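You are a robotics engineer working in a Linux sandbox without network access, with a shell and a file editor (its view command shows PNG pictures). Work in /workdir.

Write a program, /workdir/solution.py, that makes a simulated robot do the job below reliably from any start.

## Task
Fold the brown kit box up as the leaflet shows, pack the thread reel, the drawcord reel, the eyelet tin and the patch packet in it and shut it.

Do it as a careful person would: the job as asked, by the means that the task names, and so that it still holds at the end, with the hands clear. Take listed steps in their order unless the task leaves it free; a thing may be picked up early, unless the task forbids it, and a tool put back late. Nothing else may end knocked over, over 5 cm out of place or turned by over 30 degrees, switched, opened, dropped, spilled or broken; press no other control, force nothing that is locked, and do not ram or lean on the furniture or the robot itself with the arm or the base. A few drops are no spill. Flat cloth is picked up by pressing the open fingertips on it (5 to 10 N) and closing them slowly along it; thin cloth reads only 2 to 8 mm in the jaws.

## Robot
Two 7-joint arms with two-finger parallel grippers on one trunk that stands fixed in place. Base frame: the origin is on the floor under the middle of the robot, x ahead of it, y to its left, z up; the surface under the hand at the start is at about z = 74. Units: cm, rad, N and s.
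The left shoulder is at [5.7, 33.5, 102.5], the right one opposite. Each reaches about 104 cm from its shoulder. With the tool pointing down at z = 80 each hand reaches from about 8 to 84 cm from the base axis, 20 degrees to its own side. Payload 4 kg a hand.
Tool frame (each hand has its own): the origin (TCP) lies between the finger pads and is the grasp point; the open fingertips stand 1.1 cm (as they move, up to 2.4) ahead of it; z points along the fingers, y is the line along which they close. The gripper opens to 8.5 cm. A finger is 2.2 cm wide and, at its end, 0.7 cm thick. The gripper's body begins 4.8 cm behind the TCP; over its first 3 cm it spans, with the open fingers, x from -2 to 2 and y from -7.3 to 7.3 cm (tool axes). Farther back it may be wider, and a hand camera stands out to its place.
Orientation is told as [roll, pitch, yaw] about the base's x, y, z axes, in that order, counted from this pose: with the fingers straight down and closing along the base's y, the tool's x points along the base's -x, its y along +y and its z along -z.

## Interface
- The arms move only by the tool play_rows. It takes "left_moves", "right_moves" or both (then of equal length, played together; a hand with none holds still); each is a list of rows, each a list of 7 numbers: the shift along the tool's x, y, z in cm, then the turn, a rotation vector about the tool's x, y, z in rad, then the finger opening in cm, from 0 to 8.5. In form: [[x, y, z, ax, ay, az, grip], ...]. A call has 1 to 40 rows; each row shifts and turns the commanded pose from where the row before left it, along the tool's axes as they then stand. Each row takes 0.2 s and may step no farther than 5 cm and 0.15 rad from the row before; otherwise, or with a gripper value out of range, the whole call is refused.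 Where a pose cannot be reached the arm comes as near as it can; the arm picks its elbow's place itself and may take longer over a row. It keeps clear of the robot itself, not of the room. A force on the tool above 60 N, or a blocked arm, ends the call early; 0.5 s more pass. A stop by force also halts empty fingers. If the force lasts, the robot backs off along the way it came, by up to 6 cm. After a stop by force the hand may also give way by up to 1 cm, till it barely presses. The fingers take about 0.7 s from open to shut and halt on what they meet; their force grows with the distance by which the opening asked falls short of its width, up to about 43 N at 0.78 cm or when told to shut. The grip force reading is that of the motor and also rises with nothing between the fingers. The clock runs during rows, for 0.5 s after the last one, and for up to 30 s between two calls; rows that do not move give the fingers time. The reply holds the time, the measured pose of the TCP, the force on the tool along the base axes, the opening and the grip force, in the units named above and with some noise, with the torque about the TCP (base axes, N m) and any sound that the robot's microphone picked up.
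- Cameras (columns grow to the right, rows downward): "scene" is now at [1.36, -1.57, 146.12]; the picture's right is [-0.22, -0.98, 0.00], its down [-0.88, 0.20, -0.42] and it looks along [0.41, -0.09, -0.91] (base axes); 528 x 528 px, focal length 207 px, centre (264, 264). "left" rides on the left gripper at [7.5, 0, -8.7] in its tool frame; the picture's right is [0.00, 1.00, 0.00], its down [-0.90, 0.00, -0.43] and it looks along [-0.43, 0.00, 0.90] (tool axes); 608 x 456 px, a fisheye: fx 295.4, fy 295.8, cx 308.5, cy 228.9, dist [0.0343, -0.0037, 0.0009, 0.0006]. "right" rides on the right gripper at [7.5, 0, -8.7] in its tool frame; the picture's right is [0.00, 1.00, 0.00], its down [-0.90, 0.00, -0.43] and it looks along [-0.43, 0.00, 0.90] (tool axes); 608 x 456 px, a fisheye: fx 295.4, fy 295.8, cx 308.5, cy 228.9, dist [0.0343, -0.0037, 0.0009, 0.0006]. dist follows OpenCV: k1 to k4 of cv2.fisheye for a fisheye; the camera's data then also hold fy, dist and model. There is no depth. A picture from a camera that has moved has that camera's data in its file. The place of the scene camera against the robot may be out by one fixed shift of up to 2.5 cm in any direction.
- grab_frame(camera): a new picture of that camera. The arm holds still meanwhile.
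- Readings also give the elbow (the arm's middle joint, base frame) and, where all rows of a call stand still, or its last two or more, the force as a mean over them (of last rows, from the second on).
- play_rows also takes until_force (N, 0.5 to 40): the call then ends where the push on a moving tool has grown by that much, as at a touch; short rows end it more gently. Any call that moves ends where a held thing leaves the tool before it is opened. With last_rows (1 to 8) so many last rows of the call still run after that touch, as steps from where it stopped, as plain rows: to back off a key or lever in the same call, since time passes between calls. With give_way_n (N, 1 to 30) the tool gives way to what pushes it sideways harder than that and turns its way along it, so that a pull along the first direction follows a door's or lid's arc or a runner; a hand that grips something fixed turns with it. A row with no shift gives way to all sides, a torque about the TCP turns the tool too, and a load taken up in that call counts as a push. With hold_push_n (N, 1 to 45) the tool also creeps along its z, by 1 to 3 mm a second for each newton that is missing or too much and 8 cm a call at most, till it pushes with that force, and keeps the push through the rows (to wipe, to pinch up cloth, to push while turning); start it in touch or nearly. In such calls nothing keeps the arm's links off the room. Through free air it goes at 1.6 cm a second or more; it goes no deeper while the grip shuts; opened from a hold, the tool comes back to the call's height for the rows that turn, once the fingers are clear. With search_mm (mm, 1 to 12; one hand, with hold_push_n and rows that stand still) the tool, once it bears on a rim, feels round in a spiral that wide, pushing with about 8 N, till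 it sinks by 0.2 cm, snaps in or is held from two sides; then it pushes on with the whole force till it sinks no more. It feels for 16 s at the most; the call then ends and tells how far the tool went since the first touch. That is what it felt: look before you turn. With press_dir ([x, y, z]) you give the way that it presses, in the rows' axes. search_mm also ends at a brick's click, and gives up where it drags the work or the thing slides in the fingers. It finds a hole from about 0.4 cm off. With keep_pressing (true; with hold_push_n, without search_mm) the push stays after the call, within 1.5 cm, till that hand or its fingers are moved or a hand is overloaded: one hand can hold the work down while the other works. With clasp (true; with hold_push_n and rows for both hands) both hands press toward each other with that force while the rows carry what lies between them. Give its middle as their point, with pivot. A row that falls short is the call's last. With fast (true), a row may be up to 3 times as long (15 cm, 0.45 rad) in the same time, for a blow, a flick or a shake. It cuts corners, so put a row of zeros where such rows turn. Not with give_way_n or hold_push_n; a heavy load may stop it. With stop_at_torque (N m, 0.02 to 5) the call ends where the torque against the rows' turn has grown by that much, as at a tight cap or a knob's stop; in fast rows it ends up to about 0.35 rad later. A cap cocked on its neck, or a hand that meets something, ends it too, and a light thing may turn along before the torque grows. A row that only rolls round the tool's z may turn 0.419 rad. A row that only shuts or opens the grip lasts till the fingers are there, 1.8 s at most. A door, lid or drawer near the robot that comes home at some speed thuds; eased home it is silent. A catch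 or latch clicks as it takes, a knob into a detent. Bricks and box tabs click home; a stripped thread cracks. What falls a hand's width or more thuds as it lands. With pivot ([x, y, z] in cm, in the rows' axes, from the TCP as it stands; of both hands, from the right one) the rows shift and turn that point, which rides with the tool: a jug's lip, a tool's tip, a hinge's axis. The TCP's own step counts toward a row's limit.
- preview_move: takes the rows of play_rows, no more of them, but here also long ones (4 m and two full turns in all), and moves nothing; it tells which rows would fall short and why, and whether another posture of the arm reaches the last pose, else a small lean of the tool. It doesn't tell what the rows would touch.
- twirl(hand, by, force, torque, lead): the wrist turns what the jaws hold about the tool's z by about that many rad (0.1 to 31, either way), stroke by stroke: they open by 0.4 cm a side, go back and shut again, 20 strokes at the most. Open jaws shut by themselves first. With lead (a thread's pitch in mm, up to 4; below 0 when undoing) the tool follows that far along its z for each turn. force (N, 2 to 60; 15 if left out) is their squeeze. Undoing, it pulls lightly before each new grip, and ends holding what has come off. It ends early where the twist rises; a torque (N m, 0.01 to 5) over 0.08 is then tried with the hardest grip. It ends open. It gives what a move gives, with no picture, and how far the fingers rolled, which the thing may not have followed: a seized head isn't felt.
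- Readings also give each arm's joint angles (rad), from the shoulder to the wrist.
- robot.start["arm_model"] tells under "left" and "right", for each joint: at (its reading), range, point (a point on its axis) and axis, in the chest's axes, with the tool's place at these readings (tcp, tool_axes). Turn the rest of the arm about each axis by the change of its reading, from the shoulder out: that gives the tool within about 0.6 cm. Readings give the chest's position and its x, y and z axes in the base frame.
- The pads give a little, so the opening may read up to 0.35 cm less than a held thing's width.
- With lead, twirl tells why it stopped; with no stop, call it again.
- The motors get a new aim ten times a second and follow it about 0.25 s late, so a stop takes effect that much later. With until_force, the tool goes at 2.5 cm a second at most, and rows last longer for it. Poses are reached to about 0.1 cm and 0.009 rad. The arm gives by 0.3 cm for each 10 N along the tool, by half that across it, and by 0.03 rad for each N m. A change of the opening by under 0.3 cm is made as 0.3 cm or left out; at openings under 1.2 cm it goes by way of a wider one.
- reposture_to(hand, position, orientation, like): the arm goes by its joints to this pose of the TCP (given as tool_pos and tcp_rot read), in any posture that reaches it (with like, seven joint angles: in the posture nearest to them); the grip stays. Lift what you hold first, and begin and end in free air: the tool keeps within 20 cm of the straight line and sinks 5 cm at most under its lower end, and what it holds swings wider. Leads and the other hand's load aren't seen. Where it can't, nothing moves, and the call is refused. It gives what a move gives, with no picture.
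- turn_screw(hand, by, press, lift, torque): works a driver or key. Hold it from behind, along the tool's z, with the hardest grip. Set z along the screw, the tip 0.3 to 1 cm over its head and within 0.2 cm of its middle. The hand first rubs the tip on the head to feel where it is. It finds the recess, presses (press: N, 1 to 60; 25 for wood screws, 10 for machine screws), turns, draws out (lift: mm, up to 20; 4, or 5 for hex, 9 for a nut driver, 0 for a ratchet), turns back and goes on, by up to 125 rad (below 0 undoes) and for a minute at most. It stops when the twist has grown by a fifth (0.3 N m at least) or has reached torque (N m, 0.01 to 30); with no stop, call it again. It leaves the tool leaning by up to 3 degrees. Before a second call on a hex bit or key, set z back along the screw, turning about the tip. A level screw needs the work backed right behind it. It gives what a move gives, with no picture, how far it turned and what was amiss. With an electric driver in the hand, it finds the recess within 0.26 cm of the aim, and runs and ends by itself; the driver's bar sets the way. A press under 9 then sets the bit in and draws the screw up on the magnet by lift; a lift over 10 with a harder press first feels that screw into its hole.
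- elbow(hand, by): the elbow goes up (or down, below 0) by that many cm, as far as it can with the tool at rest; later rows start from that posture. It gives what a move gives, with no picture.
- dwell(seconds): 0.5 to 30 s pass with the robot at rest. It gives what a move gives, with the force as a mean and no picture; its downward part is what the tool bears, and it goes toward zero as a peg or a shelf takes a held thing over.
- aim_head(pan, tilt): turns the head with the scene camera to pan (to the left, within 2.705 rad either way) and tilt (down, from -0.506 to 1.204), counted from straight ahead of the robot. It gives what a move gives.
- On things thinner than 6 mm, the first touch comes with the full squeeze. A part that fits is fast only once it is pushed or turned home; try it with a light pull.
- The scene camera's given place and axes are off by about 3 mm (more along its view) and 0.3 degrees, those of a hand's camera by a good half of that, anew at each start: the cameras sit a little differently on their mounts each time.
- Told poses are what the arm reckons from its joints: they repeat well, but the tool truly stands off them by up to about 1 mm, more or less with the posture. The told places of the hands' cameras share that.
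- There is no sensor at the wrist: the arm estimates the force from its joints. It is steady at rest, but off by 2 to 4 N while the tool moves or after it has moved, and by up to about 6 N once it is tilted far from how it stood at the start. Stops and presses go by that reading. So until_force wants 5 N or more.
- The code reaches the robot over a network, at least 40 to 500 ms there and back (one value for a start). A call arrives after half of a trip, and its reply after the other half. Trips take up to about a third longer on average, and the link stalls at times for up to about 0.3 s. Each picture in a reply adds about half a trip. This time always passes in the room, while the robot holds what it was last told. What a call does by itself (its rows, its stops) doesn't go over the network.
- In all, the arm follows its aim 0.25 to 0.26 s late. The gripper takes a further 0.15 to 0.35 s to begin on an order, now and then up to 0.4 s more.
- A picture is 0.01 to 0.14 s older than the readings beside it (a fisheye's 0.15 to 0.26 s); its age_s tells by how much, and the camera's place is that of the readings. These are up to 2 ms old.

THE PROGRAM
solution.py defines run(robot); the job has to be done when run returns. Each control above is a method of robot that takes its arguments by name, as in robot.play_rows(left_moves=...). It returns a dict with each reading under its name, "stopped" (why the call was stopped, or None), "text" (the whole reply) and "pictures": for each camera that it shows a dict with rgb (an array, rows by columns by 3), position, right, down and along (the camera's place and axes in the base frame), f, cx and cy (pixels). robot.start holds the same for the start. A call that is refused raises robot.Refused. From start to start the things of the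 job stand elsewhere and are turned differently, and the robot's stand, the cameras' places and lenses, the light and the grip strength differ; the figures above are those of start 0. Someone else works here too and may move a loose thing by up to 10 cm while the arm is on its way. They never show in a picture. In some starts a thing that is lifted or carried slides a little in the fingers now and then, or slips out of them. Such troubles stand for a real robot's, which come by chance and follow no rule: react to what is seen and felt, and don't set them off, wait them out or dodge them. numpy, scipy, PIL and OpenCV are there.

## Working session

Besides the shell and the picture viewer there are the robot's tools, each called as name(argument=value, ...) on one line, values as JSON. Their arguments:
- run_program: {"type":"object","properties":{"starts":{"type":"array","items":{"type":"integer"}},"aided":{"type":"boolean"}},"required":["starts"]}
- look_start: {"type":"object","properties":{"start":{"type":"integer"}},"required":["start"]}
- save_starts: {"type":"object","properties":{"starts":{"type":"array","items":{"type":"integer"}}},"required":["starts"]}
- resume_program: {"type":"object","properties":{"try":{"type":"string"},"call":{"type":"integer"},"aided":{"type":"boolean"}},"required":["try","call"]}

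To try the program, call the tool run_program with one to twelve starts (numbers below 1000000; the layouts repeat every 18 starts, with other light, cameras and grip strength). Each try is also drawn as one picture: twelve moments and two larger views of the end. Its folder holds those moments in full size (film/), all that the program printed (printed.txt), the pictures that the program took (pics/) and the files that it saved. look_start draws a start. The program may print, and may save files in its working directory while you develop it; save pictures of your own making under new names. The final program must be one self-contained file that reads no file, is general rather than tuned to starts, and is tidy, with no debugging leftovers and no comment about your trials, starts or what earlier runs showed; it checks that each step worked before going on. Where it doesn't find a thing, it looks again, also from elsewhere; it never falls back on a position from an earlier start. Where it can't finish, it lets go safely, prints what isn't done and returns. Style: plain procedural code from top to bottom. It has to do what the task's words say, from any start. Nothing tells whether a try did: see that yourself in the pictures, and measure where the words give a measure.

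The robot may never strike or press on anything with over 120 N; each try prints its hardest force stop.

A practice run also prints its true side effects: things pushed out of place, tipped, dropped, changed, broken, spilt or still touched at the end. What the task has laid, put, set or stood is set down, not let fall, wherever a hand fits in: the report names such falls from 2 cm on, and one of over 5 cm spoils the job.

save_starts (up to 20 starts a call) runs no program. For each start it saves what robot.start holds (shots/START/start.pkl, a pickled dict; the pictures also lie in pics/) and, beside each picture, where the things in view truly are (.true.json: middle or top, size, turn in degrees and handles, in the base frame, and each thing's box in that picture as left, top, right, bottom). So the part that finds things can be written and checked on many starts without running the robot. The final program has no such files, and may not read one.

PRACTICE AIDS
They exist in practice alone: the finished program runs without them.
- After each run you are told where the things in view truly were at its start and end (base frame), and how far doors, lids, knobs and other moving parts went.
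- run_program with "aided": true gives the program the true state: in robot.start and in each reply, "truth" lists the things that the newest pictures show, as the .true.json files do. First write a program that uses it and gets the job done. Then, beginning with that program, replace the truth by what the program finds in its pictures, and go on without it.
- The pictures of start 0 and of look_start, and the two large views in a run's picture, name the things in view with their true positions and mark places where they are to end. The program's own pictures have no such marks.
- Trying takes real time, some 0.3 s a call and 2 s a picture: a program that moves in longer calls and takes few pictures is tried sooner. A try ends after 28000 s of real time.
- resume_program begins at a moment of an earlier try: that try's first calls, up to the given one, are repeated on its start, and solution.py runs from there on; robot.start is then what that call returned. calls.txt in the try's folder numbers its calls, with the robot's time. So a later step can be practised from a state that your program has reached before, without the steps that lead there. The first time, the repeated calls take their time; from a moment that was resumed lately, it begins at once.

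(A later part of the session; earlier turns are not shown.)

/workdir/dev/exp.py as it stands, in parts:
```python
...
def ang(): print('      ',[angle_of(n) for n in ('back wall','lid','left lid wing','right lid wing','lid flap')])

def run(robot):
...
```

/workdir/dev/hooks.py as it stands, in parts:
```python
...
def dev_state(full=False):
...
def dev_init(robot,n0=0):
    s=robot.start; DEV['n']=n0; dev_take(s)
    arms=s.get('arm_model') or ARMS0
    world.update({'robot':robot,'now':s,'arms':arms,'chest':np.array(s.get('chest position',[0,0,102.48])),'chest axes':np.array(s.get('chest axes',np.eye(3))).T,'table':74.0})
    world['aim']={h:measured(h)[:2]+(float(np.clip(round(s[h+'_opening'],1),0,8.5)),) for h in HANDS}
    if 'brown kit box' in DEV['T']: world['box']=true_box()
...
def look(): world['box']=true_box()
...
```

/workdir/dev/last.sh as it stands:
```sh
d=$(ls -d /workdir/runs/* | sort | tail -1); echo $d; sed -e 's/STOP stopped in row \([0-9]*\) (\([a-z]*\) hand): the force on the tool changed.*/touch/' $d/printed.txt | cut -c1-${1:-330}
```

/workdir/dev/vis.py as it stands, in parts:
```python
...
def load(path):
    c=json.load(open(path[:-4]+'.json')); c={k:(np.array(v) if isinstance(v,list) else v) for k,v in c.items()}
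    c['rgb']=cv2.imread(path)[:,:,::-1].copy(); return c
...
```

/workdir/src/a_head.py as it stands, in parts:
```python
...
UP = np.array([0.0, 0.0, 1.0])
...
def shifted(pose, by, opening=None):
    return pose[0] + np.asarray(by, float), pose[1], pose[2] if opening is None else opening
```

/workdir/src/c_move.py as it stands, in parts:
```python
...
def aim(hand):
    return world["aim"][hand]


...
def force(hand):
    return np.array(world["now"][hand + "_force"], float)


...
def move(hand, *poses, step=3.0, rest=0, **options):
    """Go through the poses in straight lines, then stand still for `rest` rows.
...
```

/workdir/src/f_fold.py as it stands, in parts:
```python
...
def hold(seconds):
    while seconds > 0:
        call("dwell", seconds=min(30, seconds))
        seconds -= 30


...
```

```bash
cd /workdir && cat dev/exp.py; echo ------; cat dev/exp_close.py; echo -----; cat dev/exp_lid.py; echo -----; cat dev/exp_lock037.py; sh dev/last.sh 220 | tail -50
```

```text
def tipped(points, angle):
    hinge=np.array([0,-8.15,0.15])
    return (np.asarray(points,float)-hinge)@turn(X,angle).T+hinge
def tray_lines():
    return line([-7.8,-8,5.1],[-7.8,8,5.1])+line([7.8,-8,5.1],[7.8,8,5.1])+line([-7.8,7.8,5.4],[7.8,7.8,5.4])+line([-7.8,-7.8,5.0],[-2,-7.8,5.0])+line([7.8,-7.8,5.0],[2,-7.8,5.0])

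def go(hand,options):
    i,q,m=best_way(hand,options); print('margin',hand,i,m)
    travel(hand,options[i][0],q); return i
def ang(): print('      ',[angle_of(n) for n in ('back wall','lid','left lid wing','right lid wing','lid flap')])

def run(robot):
    dev_init(robot,221); look()
    H=np.array([0,-8.15,0.15]); L=H+5.14*UP
    ax=box_axes().T@aim('right')[1]; lx=box_axes().T@aim('left')[1]
    C=lambda a,r: on_face(L,UP,Y,a,r,ax)
    G=lambda y,z: on_face(np.array([0,y-0.15,0.15]),Y,UP,90,z,lx)
    def R(p):
        move('right',p,step=0.5,rest=2); ang()
        if np.linalg.norm(force('right'))>32: raise Failed('jam')
    R(C(74,7))
    move('left',G(8.8,4),G(8.8,6.5),G(6.9,6.5),step=0.7,rest=2); ang()
    R(C(80,7))
    move('left',G(8.8,6.5),G(8.8,4),G(8.35,4),step=0.7,rest=2); ang()
    for a,r in ((84,8),(87,10),(89,12),(90,13),(91,13),(92,13),(93.5,13)): R(C(a,r))
    hold(10); ang()
    for dz in (0.8,0.5,0.5,1,2): R(shifted(aim('right'),dz*UP))
    rise('right',20); move('left',shifted(aim('left'),3*Y)); rise('left',15); hold(10); snap('left'); snap('right'); print(dev_state(True))
------
def tipped(points, angle):
    hinge=np.array([0,-8.15,0.15])
    return (np.asarray(points,float)-hinge)@turn(X,angle).T+hinge
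def tray_lines():
    return line([-7.8,-8,5.1],[-7.8,8,5.1])+line([7.8,-8,5.1],[7.8,8,5.1])+line([-7.8,7.8,5.4],[7.8,7.8,5.4])+line([-7.8,-7.8,5.0],[-2,-7.8,5.0])+line([7.8,-7.8,5.0],[2,-7.8,5.0])

def go(hand,options):
    i,q,m=best_way(hand,options); print('margin',hand,i,m)
    travel(hand,options[i][0],q); return i
def ang(): print('      ',[angle_of(n) for n in ('back wall','lid','left lid wing','right lid wing','lid flap')])
def run(robot):
    dev_init(robot,185)
    true_leaflet([77,-20],-98)
    ax=box_axes().T@aim('right')[1]; look()
    for sign in (-1,1):
        A=[attitude(sd) for sd in (90,270)]
        W=lambda a,ax: on_face(np.array([sign*7.25,-24.5,0.15]),sign*X,UP,a,2.9,ax)
        ax=A[go('right',[[shifted(W(60,a),10*UP),W(60,a),W(165,a)] for a in A])]
        move('right',W(60,ax))
        move('right',*[W(a,ax) for a in (80,100,120,140,150)],step=1,rest=2); ang()
        move('right',W(160,ax),step=1,rest=2); ang(); hold(6)
        move('right',*[W(a,ax) for a in (140,120,100,80,60)],step=1.5,rest=2); ang(); rise('right',12)
    rise('left',16); park('left'); rise('right',24)
    A=[attitude(s,0,-15) for s in (0,180)]
    P=lambda a,ax,h=0.7: tip_pose(tipped([0,-1,h],a),ax)
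    ax=A[go('right',[[shifted(P(48,a),12*UP),P(48,a),P(0,a)] for a in A])]
    move('right',P(50,ax)); move('right',*[P(a,ax) for a in range(45,-1,-5)],step=0.6,rest=3)
    rise('right',26); snap('right'); look(); print(dev_state(True))
    # left stop
    A=[attitude(s,0,45) for s in (0,180,90,270)]
    S=lambda ax,gap: on_face(np.array([0,8.15,0.15]),Y,UP,90,4.0,ax) if gap==0 else shifted(S(ax,0),gap*box_axes()@Y)
    ax=A[go('left',[[shifted(S(a,1),8*UP),S(a,0)] for a in A])]
    move('left',S(ax,1),S(ax,0.05),step=1.5)
    H=np.array([0,-8.15,0.15]); L=H+5.14*UP
    A=[attitude(s,0,-45) for s in (0,180)]
    B=lambda a,r,ax: on_face(H,-Y,UP,a,r,ax)
    C=lambda a,r,ax: on_face(L,UP,Y,a,r,ax)
    ax=A[go('right',[[shifted(B(32,18.5,a),12*UP-4*Y),B(32,18.5,a),B(92,15,a),C(90,12,a)] for a in A])]
    move('right',shifted(B(32,18.5,ax),-2*Y),B(32,18.5,ax))
    for a in (32,62): move('right',*[B(b,np.interp(b,[60,92],[18.5,15]),ax) for b in range(a+5,a+31,5)],step=1.5,rest=2); ang()
    snap('left')
    for a in (20,36,42,48,56,64,70,76,82,87,92):
        move('right',C(a,np.interp(a,[0,60,90],[10,7,7]),ax),step=0.7,rest=2); ang()
        if np.linalg.norm(force('right'))>18: print('jam'); break
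    for r in (8.5,10,11.5,13):
        move('right',shifted(C(90,r,ax),-0.6*UP),step=0.5,rest=2); ang()
    hold(10); ang()
    move('right',shifted(aim('right'),4*UP),step=0.4,rest=2); ang()
    rise('right',20); move('left',shifted(aim('left'),3*Y)); rise('left',15); hold(10); snap('left'); snap('right'); print(dev_state(True))
-----
def tipped(points, angle):
    hinge=np.array([0,-8.15,0.15])
    return (np.asarray(points,float)-hinge)@turn(X,angle).T+hinge
def tray_lines():
    return line([-7.8,-8,5.1],[-7.8,8,5.1])+line([7.8,-8,5.1],[7.8,8,5.1])+line([-7.8,7.8,5.4],[7.8,7.8,5.4])+line([-7.8,-7.8,5.0],[-2,-7.8,5.0])+line([7.8,-7.8,5.0],[2,-7.8,5.0])
def raise_back():
    hand='left'
    world['card']=[p for a in (0,30,60,93) for p in tipped(tray_lines(),a)]
    def at(angle,axes,press):
        normal=turn(X,angle)@Y
        depth=-press-(SHUT_FINGERS@axes.T@normal).min()
        return tip_pose(tipped([0,8.3,2.6],angle)+depth*normal,axes)
    choices=[attitude(side,0,l) for l in (35,45) for side in (0,180,90,270)]
    options=[[shifted(at(0,a,-2),10*UP),at(0,a,0),at(45,a,0),at(93,a,0)] for a in choices]
    axes=choices[take_places(hand,options,[(0,-11.8)],30)]
    snap('right'); look()
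    move(hand,at(0,axes,-1.5)); move(hand,at(0,axes,0.5),step=0.5,rest=2)
    for a in (0,15,30,45,60,75): move(hand,*[at(b,axes,0.5) for b in (a+5,a+10,a+15)],step=1.5,rest=2)
    move(hand,at(93,axes,0.5),step=1.5,rest=2)
    hold(8)
    move(hand,*[at(b,axes,0.5) for b in range(88,54,-5)],step=1.5,rest=2)
    move(hand,at(55,axes,-2),step=0.5,rest=2)
    world['card']=list(tipped(tray_lines(),50))
def fold_flat(name, creases, flat, length, overbend, spots, seconds=6, squeezes=(1.3,1.6)):
    hand='right'
    sides=(90,270) if abs(flat[0])>0.5 else (0,180)
    choices=[(np.array([*c,0.15]),attitude(side)) for c in creases for side in sides]
    r=length-1.2
    options=[[shifted(on_edge(c,flat,length,0,a),12*UP),on_edge(c,flat,length,0,a),on_face(c,flat,UP,overbend,r,a)] for c,a in choices]
    crease,axes=choices[take_places(hand,options,spots,35,flat)]
    for squeeze in squeezes:
        snap(hand); look()
        scoop(hand,crease,flat,length,axes,squeeze,54)
        if angle_of(name)>8: break
    else: raise Failed('no lift')
    move(hand,*[on_edge(crease,flat,length,a,axes) for a in range(0,90,10)],*[on_face(crease,flat,UP,a,r,axes) for a in np.linspace(90,overbend,9)],step=1.0,rest=2)
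    hold(seconds)
    move(hand,*[on_face(crease,flat,UP,a,r,axes) for a in np.linspace(overbend,60,7)],step=1.5)
def run(robot):
    dev_init(robot,128)
    true_leaflet([77,-20],-98); rim()
    look(); world['card']=list(tipped(tray_lines()+[[x,y,0.3] for x in (-6,-3,0,3,6) for y in range(-8,9,2)],42))
    fold_flat('right lid wing',[(-7.25,y) for y in (-23,-25)],-X,4.1,150,[(x,y) for y in (-20,-18,-22) for x in (0,2,4)])
    world['card']+=line([-7.3,-16,4.1],[-7.3,-27,4.1])
    fold_flat('left lid wing',[(7.25,y) for y in (-23,-25)],X,4.1,150,[(-x,y) for y in (-20,-18,-22) for x in (0,2,4)])
    world['card']+=line([7.3,-16,4.1],[7.3,-27,4.1])
    fold_flat('lid flap',[(x,-28.56) for x in (0,)],-Y,4.24,165,[(0,y) for y in (-20,-18,-22)])
    rise('right',12); snap('right'); print(dev_state(True))
-----
def run(robot):
    dev_init(robot,80)
    true_leaflet([77,-20],-98); rim()
    hand, crease = "left", np.array([0, 8.15, 0.15])
    axes=attitude(0) if (box_axes().T@aim(hand)[1])[0,0]>0 else attitude(180)
    DEV['quiet']=True
    scoop(hand, crease + 5.2 * Y, Y, 5.35, axes, 1.2, 48)
    look()
    def rolled(angle, axes):
        hinge = crease + 5.1 * UP + 0.7 * (UP * cos(angle / 2) - Y * sin(angle / 2))
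        return on_face(hinge, UP, -Y, angle, 3.3, turn(X, -np.interp(angle, [0, 60, 120, 175], [0, 20, 20, 0])) @ axes)
    move(hand, *[on_edge(crease, Y, 10.55, b, axes) for b in range(0,91,10)], *[rolled(a,axes) for a in range(15,151,15)], step=1.2, rest=2)
    DEV['quiet']=False
    s=np.sign(axes[1,1])
    move(hand, tip_pose([0,5.6,2.3],axes), step=0.5)
    d=(box_axes()@unit([0,1,-0.15]))@aim(hand)[1]
    move(hand, aim(hand), rest=10, hold_push_n=19, press_dir=d.tolist())
    look(); y0=fingertips(hand)[1]+1.3
    for dy,z,l in ((1.2,5.6,0),(0.8,4.9,0),(1.1,4.6,4),(1.1,4.0,5),(1.1,3.6,6),(1.0,3.3,6),(1.0,3.0,6.5),(0.9,2.7,6.5),(0.9,2.5,6.5),(0.8,2.3,6.5)):
        move(hand, tip_pose([0,y0+dy,z],turn(X,l)@axes,0,(0,1.3*s,-3.95)), step=0.1, rest=3)
        print('   ',tab(), np.round(np.degrees(Rotation.from_matrix(measured(hand)[1]@aim(hand)[1].T).as_rotvec()[0]),1))
        if np.linalg.norm(force(hand))>52: break
    snap('left')
    hold(5); print(tab())
    move(hand, tip_pose([0,y0-1.3,2.2],axes), step=0.3, rest=4); print(tab())
    move(hand, tip_pose([0,4.5,2.4],axes), step=0.4, rest=4)
    rise(hand,10)
    snap('left'); print(dev_state(True))
/workdir/runs/046_start2
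#222 R:638 r[-0.04 -1.54  7.64] F[ 1. -1.  1.] w0.0 Rs=91 Ls=91 Rbe=92 Lbe=90 FW=90 WT=92 BW=90 Lid=72 Rw=93 Lw=93 Fl=95 box=[ 45.  -22.   74.1  -1.    0. ]
       [90.5, 71.8, 93.0, 93.4, 95.4]
#223  l[-0.04  7.34  6.59] F[-2.  2.  5.] w0.0 Fl=100
       [90.4, 71.8, 93.0, 93.4, 99.9]
#224 R:638 r[-0.04 -1.4   7.05] F[-0.  1.  4.] w0.0 Lid=77
       [90.5, 77.0, 93.0, 93.4, 100.1]
#225  l[-0.    8.77  4.14] F[-3.  1.  2.] w0.0 Fl=97
       [90.5, 77.5, 93.0, 93.4, 97.3]
#226 R:638 r[-0.05 -0.24  6.62] F[-0. -0.  2.] w0.0 Lid=82 Fl=96
       [90.5, 82.1, 93.0, 93.4, 95.9]
#227 R:638 r[-0.    1.87  6.33] F[-2. -0. -0.] w0.0 Lid=86
       [90.5, 85.6, 93.0, 93.4, 95.3]
#228 R:638 r[-0.03  3.91  6.06] F[-2. -0.  1.] w0.0 Lid=88 Fl=95
       [90.5, 87.5, 93.0, 93.4, 95.2]
#229 R:638 r[-0.02  4.9   5.86] F[-1. -0.  2.] w0.0 Lid=89
       [90.5, 88.7, 93.0, 93.4, 95.2]
#230 R:638 r[-0.02  4.86  5.65] F[-1.  0.  1.] w0.0 Lid=90
       [90.4, 89.6, 93.0, 93.4, 95.2]
#231 R:638 r[-0.02  4.86  5.48] F[-2.  1.  2.] w0.0 Lid=90
       [90.4, 90.5, 93.0, 93.4, 95.2]
#232 R:638 r[-0.    4.87  5.16] F[-1.  1.  2.] w0.0 Lid=92
       [90.5, 92.1, 93.0, 93.4, 95.2]
#233 hold:441 dwell
       [90.5, 92.1, 93.0, 93.4, 95.2]
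#234 R:638 r[-0.02  4.84  5.88] F[-0.  1. -2.] w0.0 BW=90 Lid=89
       [89.7, 89.4, 93.0, 93.4, 95.2]
#235 R:638 r[-0.03  4.92  6.4 ] F[-2.  0. -1.] w0.0 Lid=88
       [89.3, 87.5, 93.0, 93.4, 95.2]
#236 R:638 r[-0.05  4.91  6.92] F[-0.  0. -1.] w0.0 BW=88 Lid=86
       [88.1, 86.2, 93.0, 93.4, 95.2]
#237 R:638 r[-0.02  4.9   7.89] F[-1.  2. -1.] w0.0 BW=87 Lid=83
       [86.8, 83.4, 93.0, 93.4, 95.2]
#238 R:638 r[-0.02  4.86  9.9 ] F[-0.  2. -1.] w0.0 Rbe=91 BW=86 Lid=76
       [85.8, 76.1, 93.0, 93.3, 95.2]
#239 rise:292 r[-0.02  4.87 19.94] F[-3.  1.  0.] w0.0 Rbe=90 Lbe=89 BW=50 Lid=55
#240  l[-0.17 11.77  4.13] F[-1. -1.  1.] w0.0
#241 rise:292 l[-0.18 11.79 14.97] F[-2.  1.  2.] w0.0
#242 hold:441 dwell
#243 snap:602 grab_frame [taken: ]
#244 snap:602 grab_frame IW=87 [taken: ]
 Rs=91 Ls=91 Rbe=90 FW=90 WT=92 IW=87 Lid=55 Rw=93 Lw=93 Fl=95 box=[ 45.  -22.   74.1  -1.    0. ]
```

View /workdir/start0/pics/000_scene.png

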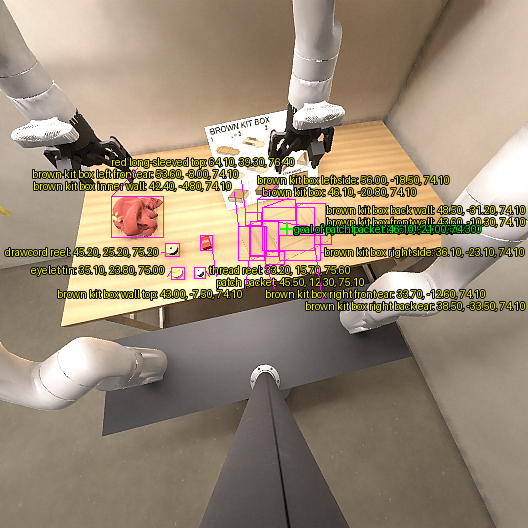

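```bash
cd /workdir && python -c "
import json
d=json.load(open('shots/2/pics/000_scene.true.json'))
for t in d['things']:
    if 'box' in t['name']: print({k:v for k,v in t.items() if k!='box'})
" | cut -c1-420; ls runs/046_start2 runs/046_start2/pics; ls shots/2/pics; ls *.png dev/*.png
```

```text
{'name': 'brown kit box', 'centre': [44.1, -22.2, 74.1], 'size': [15.3, 16.3, 0.3], 'yaw': 178.0, 'tilt': 0, 'foot_top_z': [74.0, 74.3]}
{'name': 'brown kit box inside', 'top': [44.1, -22.3, 74.3], 'size': [12.6, 12.6], 'yaw': 178.0}
{'name': 'brown kit box left side', 'centre': [54.3, -22.4, 74.1], 'moves': 'turns', 'axis': [-0.03, -1.0, 0.0], 'pivot': [51.8, -22.4, 74.1], 'now': -0.0, 'shut_open': [90.0, 0.0]}
{'name': 'brown kit box left front ear', 'centre': [54.6, -11.7, 74.1], 'handles': [[53.6, -9.4, 74.1]], 'moves': 'turns', 'axis': [1.0, -0.03, 0.0], 'pivot': [54.6, -14.6, 74.1], 'now': -0.0, 'shut_open': [90.0, 0.0]}
{'name': 'brown kit box front wall', 'centre': [44.4, -11.4, 74.1], 'moves': 'turns', 'axis': [1.0, -0.03, 0.0], 'pivot': [44.3, -14.0, 74.1], 'now': -0.0, 'shut_open': [90.0, 0.0]}
{'name': 'brown kit box inner wall', 'centre': [44.6, -5.7, 74.1], 'handles': [[44.6, -4.0, 74.1]], 'moves': 'turns', 'axis': [1.0, -0.03, 0.0], 'pivot': [44.5, -8.2, 74.1], 'now': 0.0, 'shut_open': [90.0, 0.0]}
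{'name': 'brown kit box wall top', 'centre': [44.5, -8.6, 74.1], 'moves': 'turns', 'axis': [1.0, -0.03, 0.0], 'pivot': [44.5, -8.9, 74.1], 'now': -0.0, 'shut_open': [90.0, 0.0]}
{'name': 'brown kit box left back ear', 'centre': [54.0, -33.1, 74.1], 'handles': [[53.0, -35.3, 74.1]], 'moves': 'turns', 'axis': [-1.0, 0.03, 0.0], 'pivot': [54.2, -30.3, 74.1], 'now': 0.0, 'shut_open': [90.0, 0.0]}
{'name': 'brown kit box back wall', 'centre': [43.8, -32.9, 74.1], 'moves': 'turns', 'axis': [-1.0, 0.03, 0.0], 'pivot': [43.9, -30.3, 74.1], 'now': -0.0, 'shut_open': [90.0, 0.0]}
{'name': 'brown kit box right side', 'centre': [33.9, -21.9, 74.1], 'moves': 'turns', 'axis': [0.03, 1.0, 0.0], 'pivot': [36.5, -22.0, 74.1], 'now': -0.0, 'shut_open': [90.0, 0.0]}
{'name': 'brown kit box right front ear', 'centre': [34.2, -11.2, 74.1], 'handles': [[34.7, -8.9, 74.1]], 'moves': 'turns', 'axis': [1.0, -0.03, 0.0], 'pivot': [34.1, -14.1, 74.1], 'now': -0.0, 'shut_open': [90.0, 0.0]}
runs/046_start2:
calls.txt
film
film.png
pics
printed.txt
solution.py

runs/046_start2/pics:
294_left.json
294_left.png
295_right.json
295_right.png
000_left.json
000_left.png
000_left.true.json
000_right.json
000_right.png
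000_right.true.json
000_scene.json
000_scene.png
000_scene.true.json
dev/m0.png
dev/m1.png
dev/rect019.png
dev/rect021.png
dev/rect023.png
dev/va.png
dev/vb.pngls: cannot access '*.png': No such file or directory
```

```bash
cd /workdir && python -c "
import json
for cam in ('right','left'):
  d=json.load(open('shots/2/pics/000_%s.true.json'%cam))
  for t in d['things']:
    if 'lid' in t['name'] or 'leaf' in t['name']: print({k:v for k,v in t.items() if k!='box'})
" | cut -c1-420; ls runs/002_start6/pics runs/003_start1/pics runs/004_start6/pics | head -60; cat dev/vis.py
```

```text
runs/002_start6/pics:
000_left.json
000_left.png
000_right.json
000_right.png
000_scene.json
000_scene.png

runs/003_start1/pics:
000_left.json
000_left.png
000_right.json
000_right.png
000_scene.json
000_scene.png
002_right.json
002_right.png
005_right.json
005_right.png
007_right.json
007_right.png
009_right.json
009_right.png
012_right.json
012_right.png
014_right.json
014_right.png
016_right.json
016_right.png
019_right.json
019_right.png
021_right.json
021_right.png
023_right.json
023_right.png

runs/004_start6/pics:
000_left.json
000_left.png
000_right.json
000_right.png
000_scene.json
000_scene.png
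077_left.json
077_left.png
081_left.json
081_left.png
085_left.json
085_left.png
088_left.json
088_left.png
import numpy as np, cv2, json
def load(path):
    c=json.load(open(path[:-4]+'.json')); c={k:(np.array(v) if isinstance(v,list) else v) for k,v in c.items()}
    c['rgb']=cv2.imread(path)[:,:,::-1].copy(); return c
def project(c,P):
    d=np.asarray(P,float)-c['position']
    x,y,z=d@c['right'],d@c['down'],d@c['along']
    if c.get('model')=='fisheye':
        r=np.hypot(x,y)+1e-9; t=np.arctan2(r,z); k=c['dist']
        td=t*(1+k[0]*t**2+k[1]*t**4+k[2]*t**6+k[3]*t**8)
        return np.stack([c['cx']+c['f']*td*x/r,c['cy']+c['fy']*td*y/r],-1)
    return np.stack([c['cx']+c['f']*x/z,c['cy']+c['f']*y/z],-1)
def rectify(c,o,ex,ey,xs,ys):
    P=o+xs[None,:,None]*ex+ys[:,None,None]*ey
    uv=project(c,P).astype(np.float32)
    return cv2.remap(c['rgb'],uv[...,0],uv[...,1],cv2.INTER_CUBIC)
```

```bash
cd /workdir && python -c "
import cv2,glob
fs=sorted(glob.glob('runs/003_start1/pics/*_right.png'))
ims=[cv2.resize(cv2.imread(f),(304,228)) for f in fs]
while len(ims)%4: ims.append(ims[-1]*0)
import numpy as np
cv2.imwrite('dev/m0.png',np.vstack([np.hstack(ims[i:i+4]) for i in range(0,len(ims),4)]))
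print(fs)
"
```

```text
['runs/003_start1/pics/000_right.png', 'runs/003_start1/pics/002_right.png', 'runs/003_start1/pics/005_right.png', 'runs/003_start1/pics/007_right.png', 'runs/003_start1/pics/009_right.png', 'runs/003_start1/pics/012_right.png', 'runs/003_start1/pics/014_right.png', 'runs/003_start1/pics/016_right.png', 'runs/003_start1/pics/019_right.png', 'runs/003_start1/pics/021_right.png', 'runs/003_start1/pics/023_right.png']
```

View /workdir/dev/m0.png

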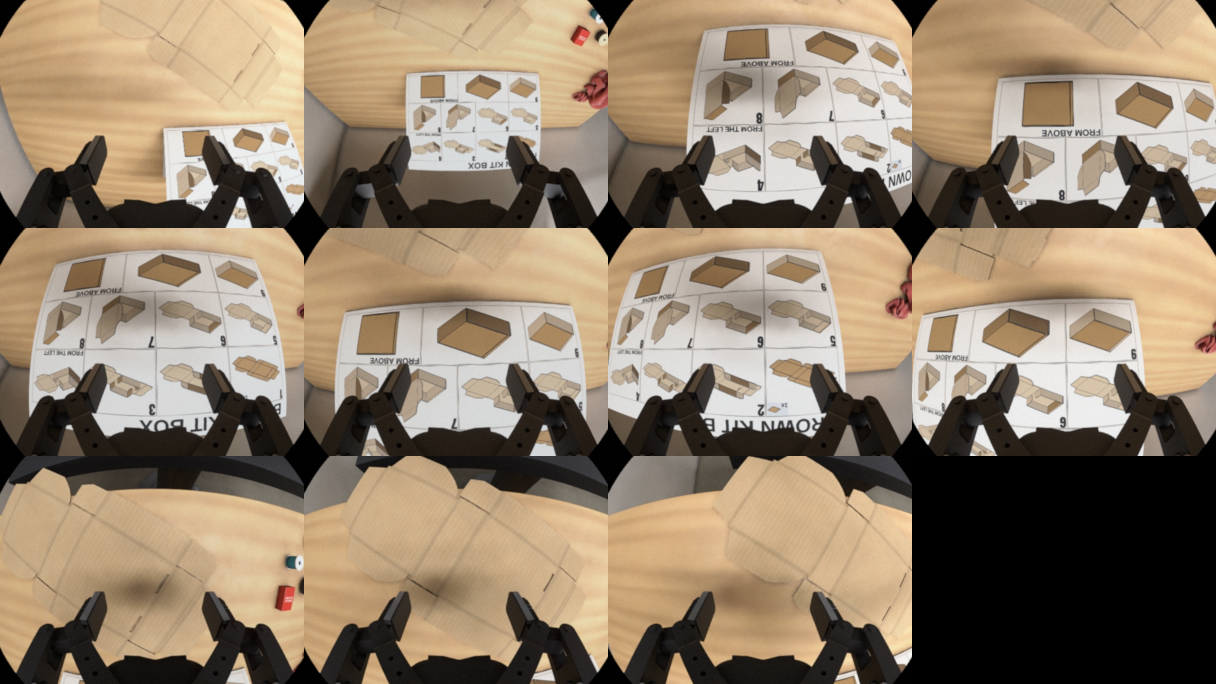

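```bash
cd /workdir && cp dev/exp.py dev/exp_046.py && python - <<'E'
s=open('dev/exp.py').read()
s=s[:s.index('def run(robot):')]+'''def run(robot):
    dev_init(robot,232); look()
    def R(p):
        move('right',p,step=0.3,rest=2); ang()
    for k in range(6):
        R(shifted(aim('right'),-0.3*UP))
        if np.linalg.norm(force('right'))>22: break
    hold(5); ang()
    for dz in (0.6,0.6,0.6,0.6,1,2): R(shifted(aim('right'),dz*UP))
    print(dev_state(True))
'''
open('dev/exp.py','w').write(s)
E
sh dev/build.sh; cat dev/build.sh
```

```text
cd /workdir; cat src/*.py dev/hooks.py ${1:-dev/exp.py} > solution.py; python3 -m py_compile solution.py
```

resume_program(try="046_start2", call=232, aided=true)

```text
start 2: the program crashed; ended at 637 s after 1 calls; force stops 0; side effects: kit box lid is still touched; picture: runs/047_start2/film.png
truly, at the start (base frame, cm): brown kit box middle [44.1, -22.2, 74.1], turned 178.0 degrees; thread reel middle [36.9, 2.9, 75.6], turned 80.0 degrees; brown kit box inside top [44.1, -22.3, 74.3], turned 178.0 degrees; drawcord reel middle [48.8, 15.1, 75.2], turned 59.0 degrees; eyelet tin middle [37.3, 10.6, 75.0], turned -76.0 degrees; patch packet middle [49.5, 2.9, 75.1], turned -96.0 degrees; red long-sleeved top middle [69.1, 29.3, 76.4], its own corners (two of the hem, then the upper outer ends) [[70.4, 38.9, 74.5], [77.9, 20.7, 74.3], [71.6, 25.0, 74.8], [63.6, 28.7, 74.3]], the middle of its top edge [75.7, 31.7, 74.1], 20% lying open; brown kit box left side middle [54.3, -22.4, 74.1], turned to -0.0 degrees (shut 90.0, open 0.0); brown kit box left front ear middle [54.6, -11.7, 74.1], turned to -0.0 degrees (shut 90.0, open 0.0); brown kit box front wall middle [44.4, -11.4, 74.1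], turned to -0.0 degrees (shut 90.0, open 0.0); brown kit box inner wall middle [44.6, -5.7, 74.1], turned to 0.0 degrees (shut 90.0, open 0.0); brown kit box wall top middle [44.5, -8.6, 74.1], turned to -0.0 degrees (shut 90.0, open 0.0); brown kit box left back ear middle [54.0, -33.1, 74.1], turned to 0.0 degrees (shut 90.0, open 0.0); brown kit box back wall middle [43.8, -32.9, 74.1], turned to -0.0 degrees (shut 90.0, open 0.0); brown kit box right side middle [33.9, -21.9, 74.1], turned to -0.0 degrees (shut 90.0, open 0.0); brown kit box right front ear middle [34.2, -11.2, 74.1], turned to -0.0 degrees (shut 90.0, open 0.0)
truly, at the end (base frame, cm): brown kit box middle [45.0, -22.0, 74.1], turned 179.0 degrees; thread reel middle [36.9, 2.9, 75.6], turned 80.0 degrees; brown kit box inside top [45.0, -22.1, 74.3], turned 179.0 degrees; drawcord reel middle [48.8, 15.1, 75.2], turned 59.0 degrees; eyelet tin middle [37.3, 10.6, 75.0], turned -76.0 degrees; patch packet middle [49.5, 2.9, 75.1], turned -96.0 degrees; brown kit box wall top middle [45.2, -14.1, 79.2], turned to 92.1 degrees (shut 90.0, open 0.0); brown kit box front wall middle [45.2, -13.8, 76.7], turned to 89.5 degrees (shut 90.0, open 0.0); brown kit box lid middle [45.0, -22.4, 78.9], turned to 92.1 degrees (shut 90.0, open 0.0); brown kit box inner wall middle [45.2, -14.5, 76.7], turned to 87.1 degrees (shut 90.0, open 0.0); brown kit box lid flap middle [45.2, -15.1, 76.5], turned to 95.3 degrees (shut 90.0, open 0.0); brown kit box left front ear middle [49.9, -14.3, 76.6], turned to 89.7 degrees (shut 90.0, open 0.0); brown kit box right lid wing middle [37.9, -22.0, 76.9], turned to 93.4 degrees (shut 90.0, open 0.0); brown kit box left lid wing middle [52.1, -22.4, 76.9], turned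 to 93.0 degrees (shut 90.0, open 0.0); brown kit box right side middle [37.4, -21.8, 76.7], turned to 91.4 degrees (shut 90.0, open 0.0); brown kit box left side middle [52.6, -22.2, 76.7], turned to 91.3 degrees (shut 90.0, open 0.0)
truly, parts that move: brown kit box left side turns from 90 (shut) to 0 (open) degrees: -0 at the start, -0 to 91.3 on the way, 91.3 at the end; brown kit box left front ear turns from 90 (shut) to 0 (open) degrees: -0 at the start, -0 to 89.9 on the way, 89.7 at the end; brown kit box front wall turns from 90 (shut) to 0 (open) degrees: -0 at the start, -0 to 89.5 on the way, 89.5 at the end; brown kit box inner wall turns from 90 (shut) to 0 (open) degrees: 0 at the start, 0 to 87.1 on the way, 87.1 at the end; brown kit box wall top turns from 90 (shut) to 0 (open) degrees: -0 at the start, -0 to 92.2 on the way, 92.1 at the end; brown kit box left back ear turns from 90 (shut) to 0 (open) degrees: 0 at the start, 0 to 0 on the way, 0 at the end; brown kit box back wall turns from 90 (shut) to 0 (open) degrees: -0 at the start, -0 to 90.5 on the way, 90.5 at the end; brown kit box right side turns from 90 (shut) to 0 (open) degrees: -0 at the start, -0 to 91.4 on the way, 91.4 at the end
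#233 R:634 r[-0.03  4.78  5.15] F[-2.  1.  9.] w0.0 Rs=91 Ls=91 Lfe=90 FW=90 WT=92 IW=87 Lid=92 Rw=93 Lw=93 Fl=95 box=[ 45.  -22.   74.1  -1.    0. ]
Traceback (most recent call last):
  File "solution.py", line 636, in run
    R(shifted(aim('right'),-0.3*UP))
    ~^^^^^^^^^^^^^^^^^^^^^^^^^^^^^^^
  File "solution.py", line 634, in R
    move('right',p,step=0.3,rest=2); ang()
                                     ~~~^^
  File "solution.py", line 629, in ang
    def ang(): print('      ',[angle_of(n) for n in ('back wall','lid','left lid wing','right lid wing','lid flap')])
                               ~~~~~~~~^^^
  File "solution.py", line 605, in angle_of
    def angle_of(n): return DEV['T']['brown kit box '+n]['now']
                            ~~~~~~~~^^^^^^^^^^^^^^^^^^^^
KeyError: 'brown kit box back wall'
```

```bash
cd /workdir && sed -i "s/^def angle_of(n): return DEV\['T'\]\['brown kit box '+n\]\['now'\]/def angle_of(n): return DEV['T'].get('brown kit box '+n,{'now':np.nan})['now']/" dev/hooks.py && sh dev/build.sh
```

```text
(no output)
```

resume_program(try="046_start2", call=232, aided=true)

```text
start 2: the program ran to its end; ended at 657 s after 10 calls; force stops 0; side effects: kit box lid is still touched; picture: runs/048_start2/film.png
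truly, at the start (base frame, cm): brown kit box middle [44.1, -22.2, 74.1], turned 178.0 degrees; thread reel middle [36.9, 2.9, 75.6], turned 80.0 degrees; brown kit box inside top [44.1, -22.3, 74.3], turned 178.0 degrees; drawcord reel middle [48.8, 15.1, 75.2], turned 59.0 degrees; eyelet tin middle [37.3, 10.6, 75.0], turned -76.0 degrees; patch packet middle [49.5, 2.9, 75.1], turned -96.0 degrees; red long-sleeved top middle [69.1, 29.3, 76.4], its own corners (two of the hem, then the upper outer ends) [[70.4, 38.9, 74.5], [77.9, 20.7, 74.3], [71.6, 25.0, 74.8], [63.6, 28.7, 74.3]], the middle of its top edge [75.7, 31.7, 74.1], 20% lying open; brown kit box left side middle [54.3, -22.4, 74.1], turned to -0.0 degrees (shut 90.0, open 0.0); brown kit box left front ear middle [54.6, -11.7, 74.1], turned to -0.0 degrees (shut 90.0, open 0.0); brown kit box front wall middle [44.4, -11.4, 74.1], turned to -0.0 degrees (shut 90.0, open 0.0); brown kit box inner wall middle [44.6, -5.7, 74.1], turned to 0.0 degrees (shut 90.0, open 0.0); brown kit box wall top middle [44.5, -8.6, 74.1], turned to -0.0 degrees (shut 90.0, open 0.0); brown kit box left back ear middle [54.0, -33.1, 74.1], turned to 0.0 degrees (shut 90.0, open 0.0); brown kit box back wall middle [43.8, -32.9, 74.1], turned to -0.0 degrees (shut 90.0, open 0.0); brown kit box right side middle [33.9, -21.9, 74.1], turned to -0.0 degrees (shut 90.0, open 0.0); brown kit box right front ear middle [34.2, -11.2, 74.1], turned to -0.0 degrees (shut 90.0, open 0.0)
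truly, at the end (base frame, cm): brown kit box middle [45.0, -22.0, 74.1], turned 179.0 degrees; thread reel middle [36.9, 2.9, 75.6], turned 80.0 degrees; drawcord reel middle [48.8, 15.1, 75.2], turned 59.0 degrees; eyelet tin middle [37.3, 10.6, 75.0], turned -76.0 degrees; patch packet middle [49.5, 2.9, 75.1], turned -96.0 degrees; brown kit box wall top middle [45.2, -14.1, 79.2], turned to 92.1 degrees (shut 90.0, open 0.0); brown kit box front wall middle [45.2, -13.8, 76.7], turned to 89.5 degrees (shut 90.0, open 0.0); brown kit box lid flap middle [45.2, -15.5, 81.7], turned to 95.2 degrees (shut 90.0, open 0.0); brown kit box inner wall middle [45.2, -14.5, 76.7], turned to 87.1 degrees (shut 90.0, open 0.0); brown kit box lid middle [45.0, -23.2, 81.5], turned to 77.0 degrees (shut 90.0, open 0.0); brown kit box left front ear middle [49.9, -14.3, 76.6], turned to 89.7 degrees (shut 90.0, open 0.0); brown kit box right lid wing middle [37.9, -22.1, 79.7], turned to 93.3 degrees (shut 90.0, open 0.0); brown kit box left lid wing middle [52.1, -22.5, 79.7], turned to 93.0 degrees (shut 90.0, open 0.0); brown kit box right side middle [37.4, -21.8, 76.7], turned to 91.4 degrees (shut 90.0, open 0.0); brown kit box left side middle [52.6, -22.2, 76.7], turned to 91.3 degrees (shut 90.0, open 0.0); brown kit box back wall middle [44.8, -30.3, 76.7], turned to 85.9 degrees (shut 90.0, open 0.0)
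truly, parts that move: brown kit box left side turns from 90 (shut) to 0 (open) degrees: -0 at the start, -0 to 91.3 on the way, 91.3 at the end; brown kit box left front ear turns from 90 (shut) to 0 (open) degrees: -0 at the start, -0 to 89.7 on the way, 89.7 at the end; brown kit box front wall turns from 90 (shut) to 0 (open) degrees: -0 at the start, -0 to 89.5 on the way, 89.5 at the end; brown kit box inner wall turns from 90 (shut) to 0 (open) degrees: 0 at the start, 0 to 87.1 on the way, 87.1 at the end; brown kit box wall top turns from 90 (shut) to 0 (open) degrees: -0 at the start, -0 to 92.1 on the way, 92.1 at the end; brown kit box left back ear turns from 90 (shut) to 0 (open) degrees: 0 at the start, 0 to 0 on the way, 0 at the end; brown kit box back wall turns from 90 (shut) to 0 (open) degrees: -0 at the start, -0 to 90.6 on the way, 85.9 at the end; brown kit box right side turns from 90 (shut) to 0 (open) degrees: -0 at the start, -0 to 91.4 on the way, 91.4 at the end
#233 R:634 r[-0.03  4.77  5.15] F[-2.  1.  9.] w0.0 Rs=91 Ls=91 Lfe=90 FW=90 WT=92 IW=87 BW=90 Lid=92 Lw=93 box=[ 45.  -22.   74.1  -1.    0. ]
       [90.5, 92.1, 93.0, nan, nan]
#234 R:634 r[-0.03  4.76  5.15] F[-2. -1. 16.] w0.0
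       [90.5, 92.1, 93.0, nan, nan]
#235 R:634 r[-0.02  4.77  5.15] F[-3. -1. 23.] w0.0
       [90.6, 92.1, 93.0, nan, nan]
#236 hold:441 dwell
       [90.6, 92.1, 93.0, nan, nan]
#237 R:634 r[-0.02  4.77  5.14] F[-2.  1. 10.] w0.0
       [90.5, 92.1, 93.0, nan, nan]
#238 R:634 r[-0.06  4.74  5.37] F[-2.  1. -0.] w0.0 Lid=91
       [90.1, 91.3, 93.0, nan, nan]
#239 R:634 r[-0.05  4.72  6.02] F[-1.  1. -0.] w0.0 BW=90 Lid=89
       [89.5, 89.1, 93.0, nan, nan]
#240 R:634 r[-0.09  4.81  6.63] F[-1.  1. -1.] w0.0 BW=89 Lid=87
       [88.6, 87.1, 93.0, nan, nan]
#241 R:634 r[-0.08  4.76  7.66] F[-1.  1.  0.] w0.0 BW=87 Lid=84
       [86.9, 84.2, 93.0, nan, nan]
#242 R:634 r[-0.08  4.78  9.65] F[-2.  2. -1.] w0.0 BW=86 Lid=77
       [85.9, 77.0, 93.0, nan, nan]
 Rs=91 Ls=91 Lfe=90 FW=90 WT=92 IW=87 BW=86 Lid=77 Lw=93 box=[ 45.  -22.   74.1  -1.    0. ]
```

```bash
cd /workdir && cut -c1-170 runs/043_start2/printed.txt | tail -24; cut -c1-170 runs/045_start2/printed.txt | sed -n 1,70p
```

```text
#164 fold_flat:657 r[ 11.04 -24.99   1.28] F[-1.  0.  2.] w0.0 Lw=83
margin 0.36535994373417546 0 23
#165 rise:292<take_places l[ -2.23 -20.35  11.86] F[-2.  0.  2.] w0.0
#166 rise:292<take_places r[ 11.09 -25.08  12.06] F[-1.  0. -1.] w0.0
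#167 travel:331<take_places l[ -0.02 -18.05  11.96] F[0. 0. 1.] w0.0 dq0.04
#168 take_places:406<fold_flat l[  0.08 -18.09   1.32] F[-2. -1.  1.] w0.0
#169 press_down:361<take_places l[  0.12 -18.2    0.84] F[-6.  6. 26.] w0.0
#170 press_down:361<take_places l[  0.11 -18.2    0.84] F[-8. 10. 33.] w0.0
#171 press_down:361<take_places l[  0.12 -18.19   0.84] F[-8.  7. 33.] w0.0
#172 travel:331<take_places r[ -0.   -34.12  12.25] F[0. 0. 1.] w0.0 dq0.04
#173 snap:602<fold_flat grab_frame [taken: ]
#174 scoop:430<fold_flat r[  0.03 -34.23   0.66] F[-0. -0.  0.] w0.0
#175 scoop:431<fold_flat r[  0.02 -34.25  -0.06] F[-0.  1.  5.] w0.0
#176 scoop:433<fold_flat r[  0.07 -33.27   0.11] F[  0. -17.   1.] w0.0 Fl=2
#177 scoop:435<fold_flat r[  0.06 -33.06   1.32] F[  0. -15.   2.] w0.0 Fl=19
#178 scoop:435<fold_flat r[  0.05 -32.46   2.45] F[ -1. -12.   4.] w0.0 Fl=36
#179 scoop:435<fold_flat r[  0.05 -31.62   3.35] F[  0. -11.   7.] w0.0 Fl=53
#180 scoop:436<fold_flat r[  0.04 -34.42   3.49] F[-1.  1.  0.] w0.0 Fl=24
#181 fold_flat:655 r[  0.06 -25.71   1.34] F[ 1. -1.  3.] w0.0 Fl=161
#182 hold:441<fold_flat dwell
#183 fold_flat:657 r[  0.09 -32.55   1.52] F[-0.  1.  1.] w0.0 Fl=95
#184 rise:292 r[  0.11 -32.58  12.04] F[-1. -1.  1.] w0.0
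#185 snap:602 grab_frame [taken: ]
 Rs=91 Ls=91 Rbe=92 Lbe=90 FW=90 BW=40 Lid=0 Rw=83 Lw=83 Fl=95 box=[ 44.8 -24.2  79.4  -2.   40. ]
margin right 1 0.6930632360592051
#186 travel:331<go r[-11.06 -24.55  11.25] F[ 1. -0.  1.] w0.0 dq0.08 Rs=91 Ls=91 Rbe=92 Lbe=90 FW=90 WT=92 BW=40 Rw=83 Lw=83 Fl=95 box=[ 44.8 -24.3  79.4  -2.   40. ]
#187  r[-11.08 -24.51   1.28] F[0. 1. 2.] w0.0
#188  r[ -4.99 -24.53   1.97] F[-4. -0.  4.] w0.0 Rw=146
       [40.1, 0.0, 82.7, 146.5, 95.4]
#189  r[ -4.62 -24.53   1.46] F[-1. -1.  5.] w0.0 Rw=158
       [40.1, 0.0, 82.7, 157.5, 95.4]
#190 hold:441 dwell
#191  r[-11.06 -24.53   1.22] F[ 1. -1.  2.] w0.0 Rw=93
       [40.1, 0.0, 82.7, 93.4, 95.4]
#192 rise:292 r[-11.06 -24.56  11.91] F[-0.  0. -0.] w0.0
margin right 1 0.7215675499152048
#193 travel:331<go r[ 11.12 -24.51  11.26] F[-1. -0.  0.] w0.0 dq0.02
#194  r[ 11.09 -24.49   1.26] F[1. 0. 2.] w0.0
#195  r[  5.11 -24.53   2.1 ] F[ 4. -1.  3.] w0.0 Lw=144
       [40.1, 0.0, 144.4, 93.4, 95.4]
#196  r[  4.76 -24.51   1.54] F[ 4. -1.  3.] w0.0 Lw=156
       [40.1, 0.0, 155.5, 93.4, 95.4]
#197 hold:441 dwell Lw=156
#198  r[ 11.08 -24.51   1.25] F[-1.  1.  2.] w0.0 Lw=93
       [40.1, 0.0, 93.1, 93.4, 95.4]
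#199 rise:292 r[ 11.05 -24.55  12.  ] F[-0. -1. -0.] w0.0
#200 rise:292 l[  0.06 -18.01  13.18] F[-2. -0.  2.] w0.0
#201 travel:331<park l[-4.86 62.22 31.56] F[0. 2. 1.] w0.0 dq0.03
#202 rise:292 r[ 11.08 -24.64  23.96] F[-0.  0. -0.] w0.0
margin right 0 7.064397239695026
#203 travel:331<go r[-0.03 -3.73 17.77] F[ 0. -1.  0.] w0.0 dq0.02
#204  r[-0.04 -3.99  5.93] F[-0.  0.  1.] w0.0
#205  r[-0.   -0.98  0.72] F[-1. -0.  2.] w0.0 BW=42 box=[ 44.9 -22.2  74.1  -2.    0. ]
#206 rise:292 r[-0.09 -0.92 26.05] F[ 0. -1. -1.] w0.0
#207 snap:602 grab_frame IW=87 [taken: ]
 Rs=91 Ls=91 Rbe=92 Lbe=90 WT=92 IW=87 Lid=0 Rw=93 Lw=93 Fl=95 box=[ 44.9 -22.2  74.1  -2.    0. ]
margin left 0 9.0
#208 travel:331<go l[-0.    9.72 12.1 ] F[-2.  1.  3.] w0.0 dq0.04
#209  l[0.03 8.77 4.15] F[-2.  0.  2.] w0.0
margin right 0 3.5478907374977595
#210 travel:331<go r[  0.07 -28.93  20.22] F[-1.  3.  1.] w0.0 dq0.02
#211  r[ -0.05 -24.93   8.22] F[-1.  1.  0.] w0.0
#212  r[ -0.02 -17.77  15.72] F[-1. -0. -2.] w0.0 BW=60 Lid=2
       [60.1, 1.6, 93.1, 93.4, 95.4]
#213  r[ 0.   -8.21 15.15] F[-0. -0.  0.] w0.0 BW=88 Lid=5
       [87.5, 5.2, 93.0, 93.4, 95.4]
#214 snap:602 grab_frame [taken: ]
#215  r[-0.04 -5.49 13.9 ] F[-0. -1.  2.] w0.0 BW=90 Lid=17 box=[ 44.9 -22.   74.2  -2.    0. ]
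       [90.5, 17.3, 93.0, 93.4, 95.4]
#216  r[-0.02 -3.55 12.11] F[-1. -0.  2.] w0.0 Lid=34 box=[ 45.  -22.1  74.1  -1.    0. ]
       [90.5, 33.5, 93.0, 93.4, 95.4]
#217  r[-0.04 -3.   11.31] F[-0. -0.  3.] w0.0 Lid=40
       [90.5, 39.8, 93.0, 93.4, 95.4]
#218  r[-0.03 -2.59 10.53] F[-1.  0.  3.] w0.0 Lid=46
       [90.5, 45.8, 93.0, 93.4, 95.4]
#219  r[-0.05 -2.31  9.6 ] F[-0.  0.  3.] w0.0 Lid=53
       [90.5, 53.3, 93.0, 93.4, 95.4]
#220  r[-0.04 -2.01  8.73] F[-1. -0.  3.] w0.0 Lid=61 box=[ 44.9 -22.1  74.1  -2.    0. ]
       [90.5, 60.9, 93.0, 93.4, 95.4]
#221  r[ 0.01 -1.68  8.07] F[-1. -0.  2.] w0.0 Lid=67 box=[ 45.  -22.1  74.1  -1.    0. ]
       [90.5, 67.2, 93.0, 93.4, 95.4]
#222  r[ 0.01 -1.48  7.46] F[0. 0. 2.] w0.0 Lid=73
       [90.5, 73.1, 93.0, 93.4, 95.4]
#223  r[-0.01 -1.4   7.28] F[-2. -3. 13.] w0.0
       [90.5, 73.7, 93.0, 93.4, 95.4]
#224  r[-0.01 -1.39  7.24] F[-4. -5. 25.] w0.0
       [90.6, 73.7, 93.0, 93.4, 95.3]
jam
#225  r[ 0.22 -0.72  7.2 ] F[ -5. -21.  48.] w0.0 Rbe=116 Lbe=116 FW=90 WT=94 IW=85 BW=92 Fl=98 box=[ 45.2 -21.5  74.1  -1.    0. ]
       [91.5, 72.8, 93.0, 93.4, 97.6]
#226  r[ 0.4  -0.36  7.36] F[-1. -1.  7.] w0.0 Rbe=106 Lbe=106 box=[ 45.4 -21.1  74.1  -2.    0. ] STOP stopped in row 4 (right hand): the force on the tool passed its li
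Traceback (most recent call last):
```

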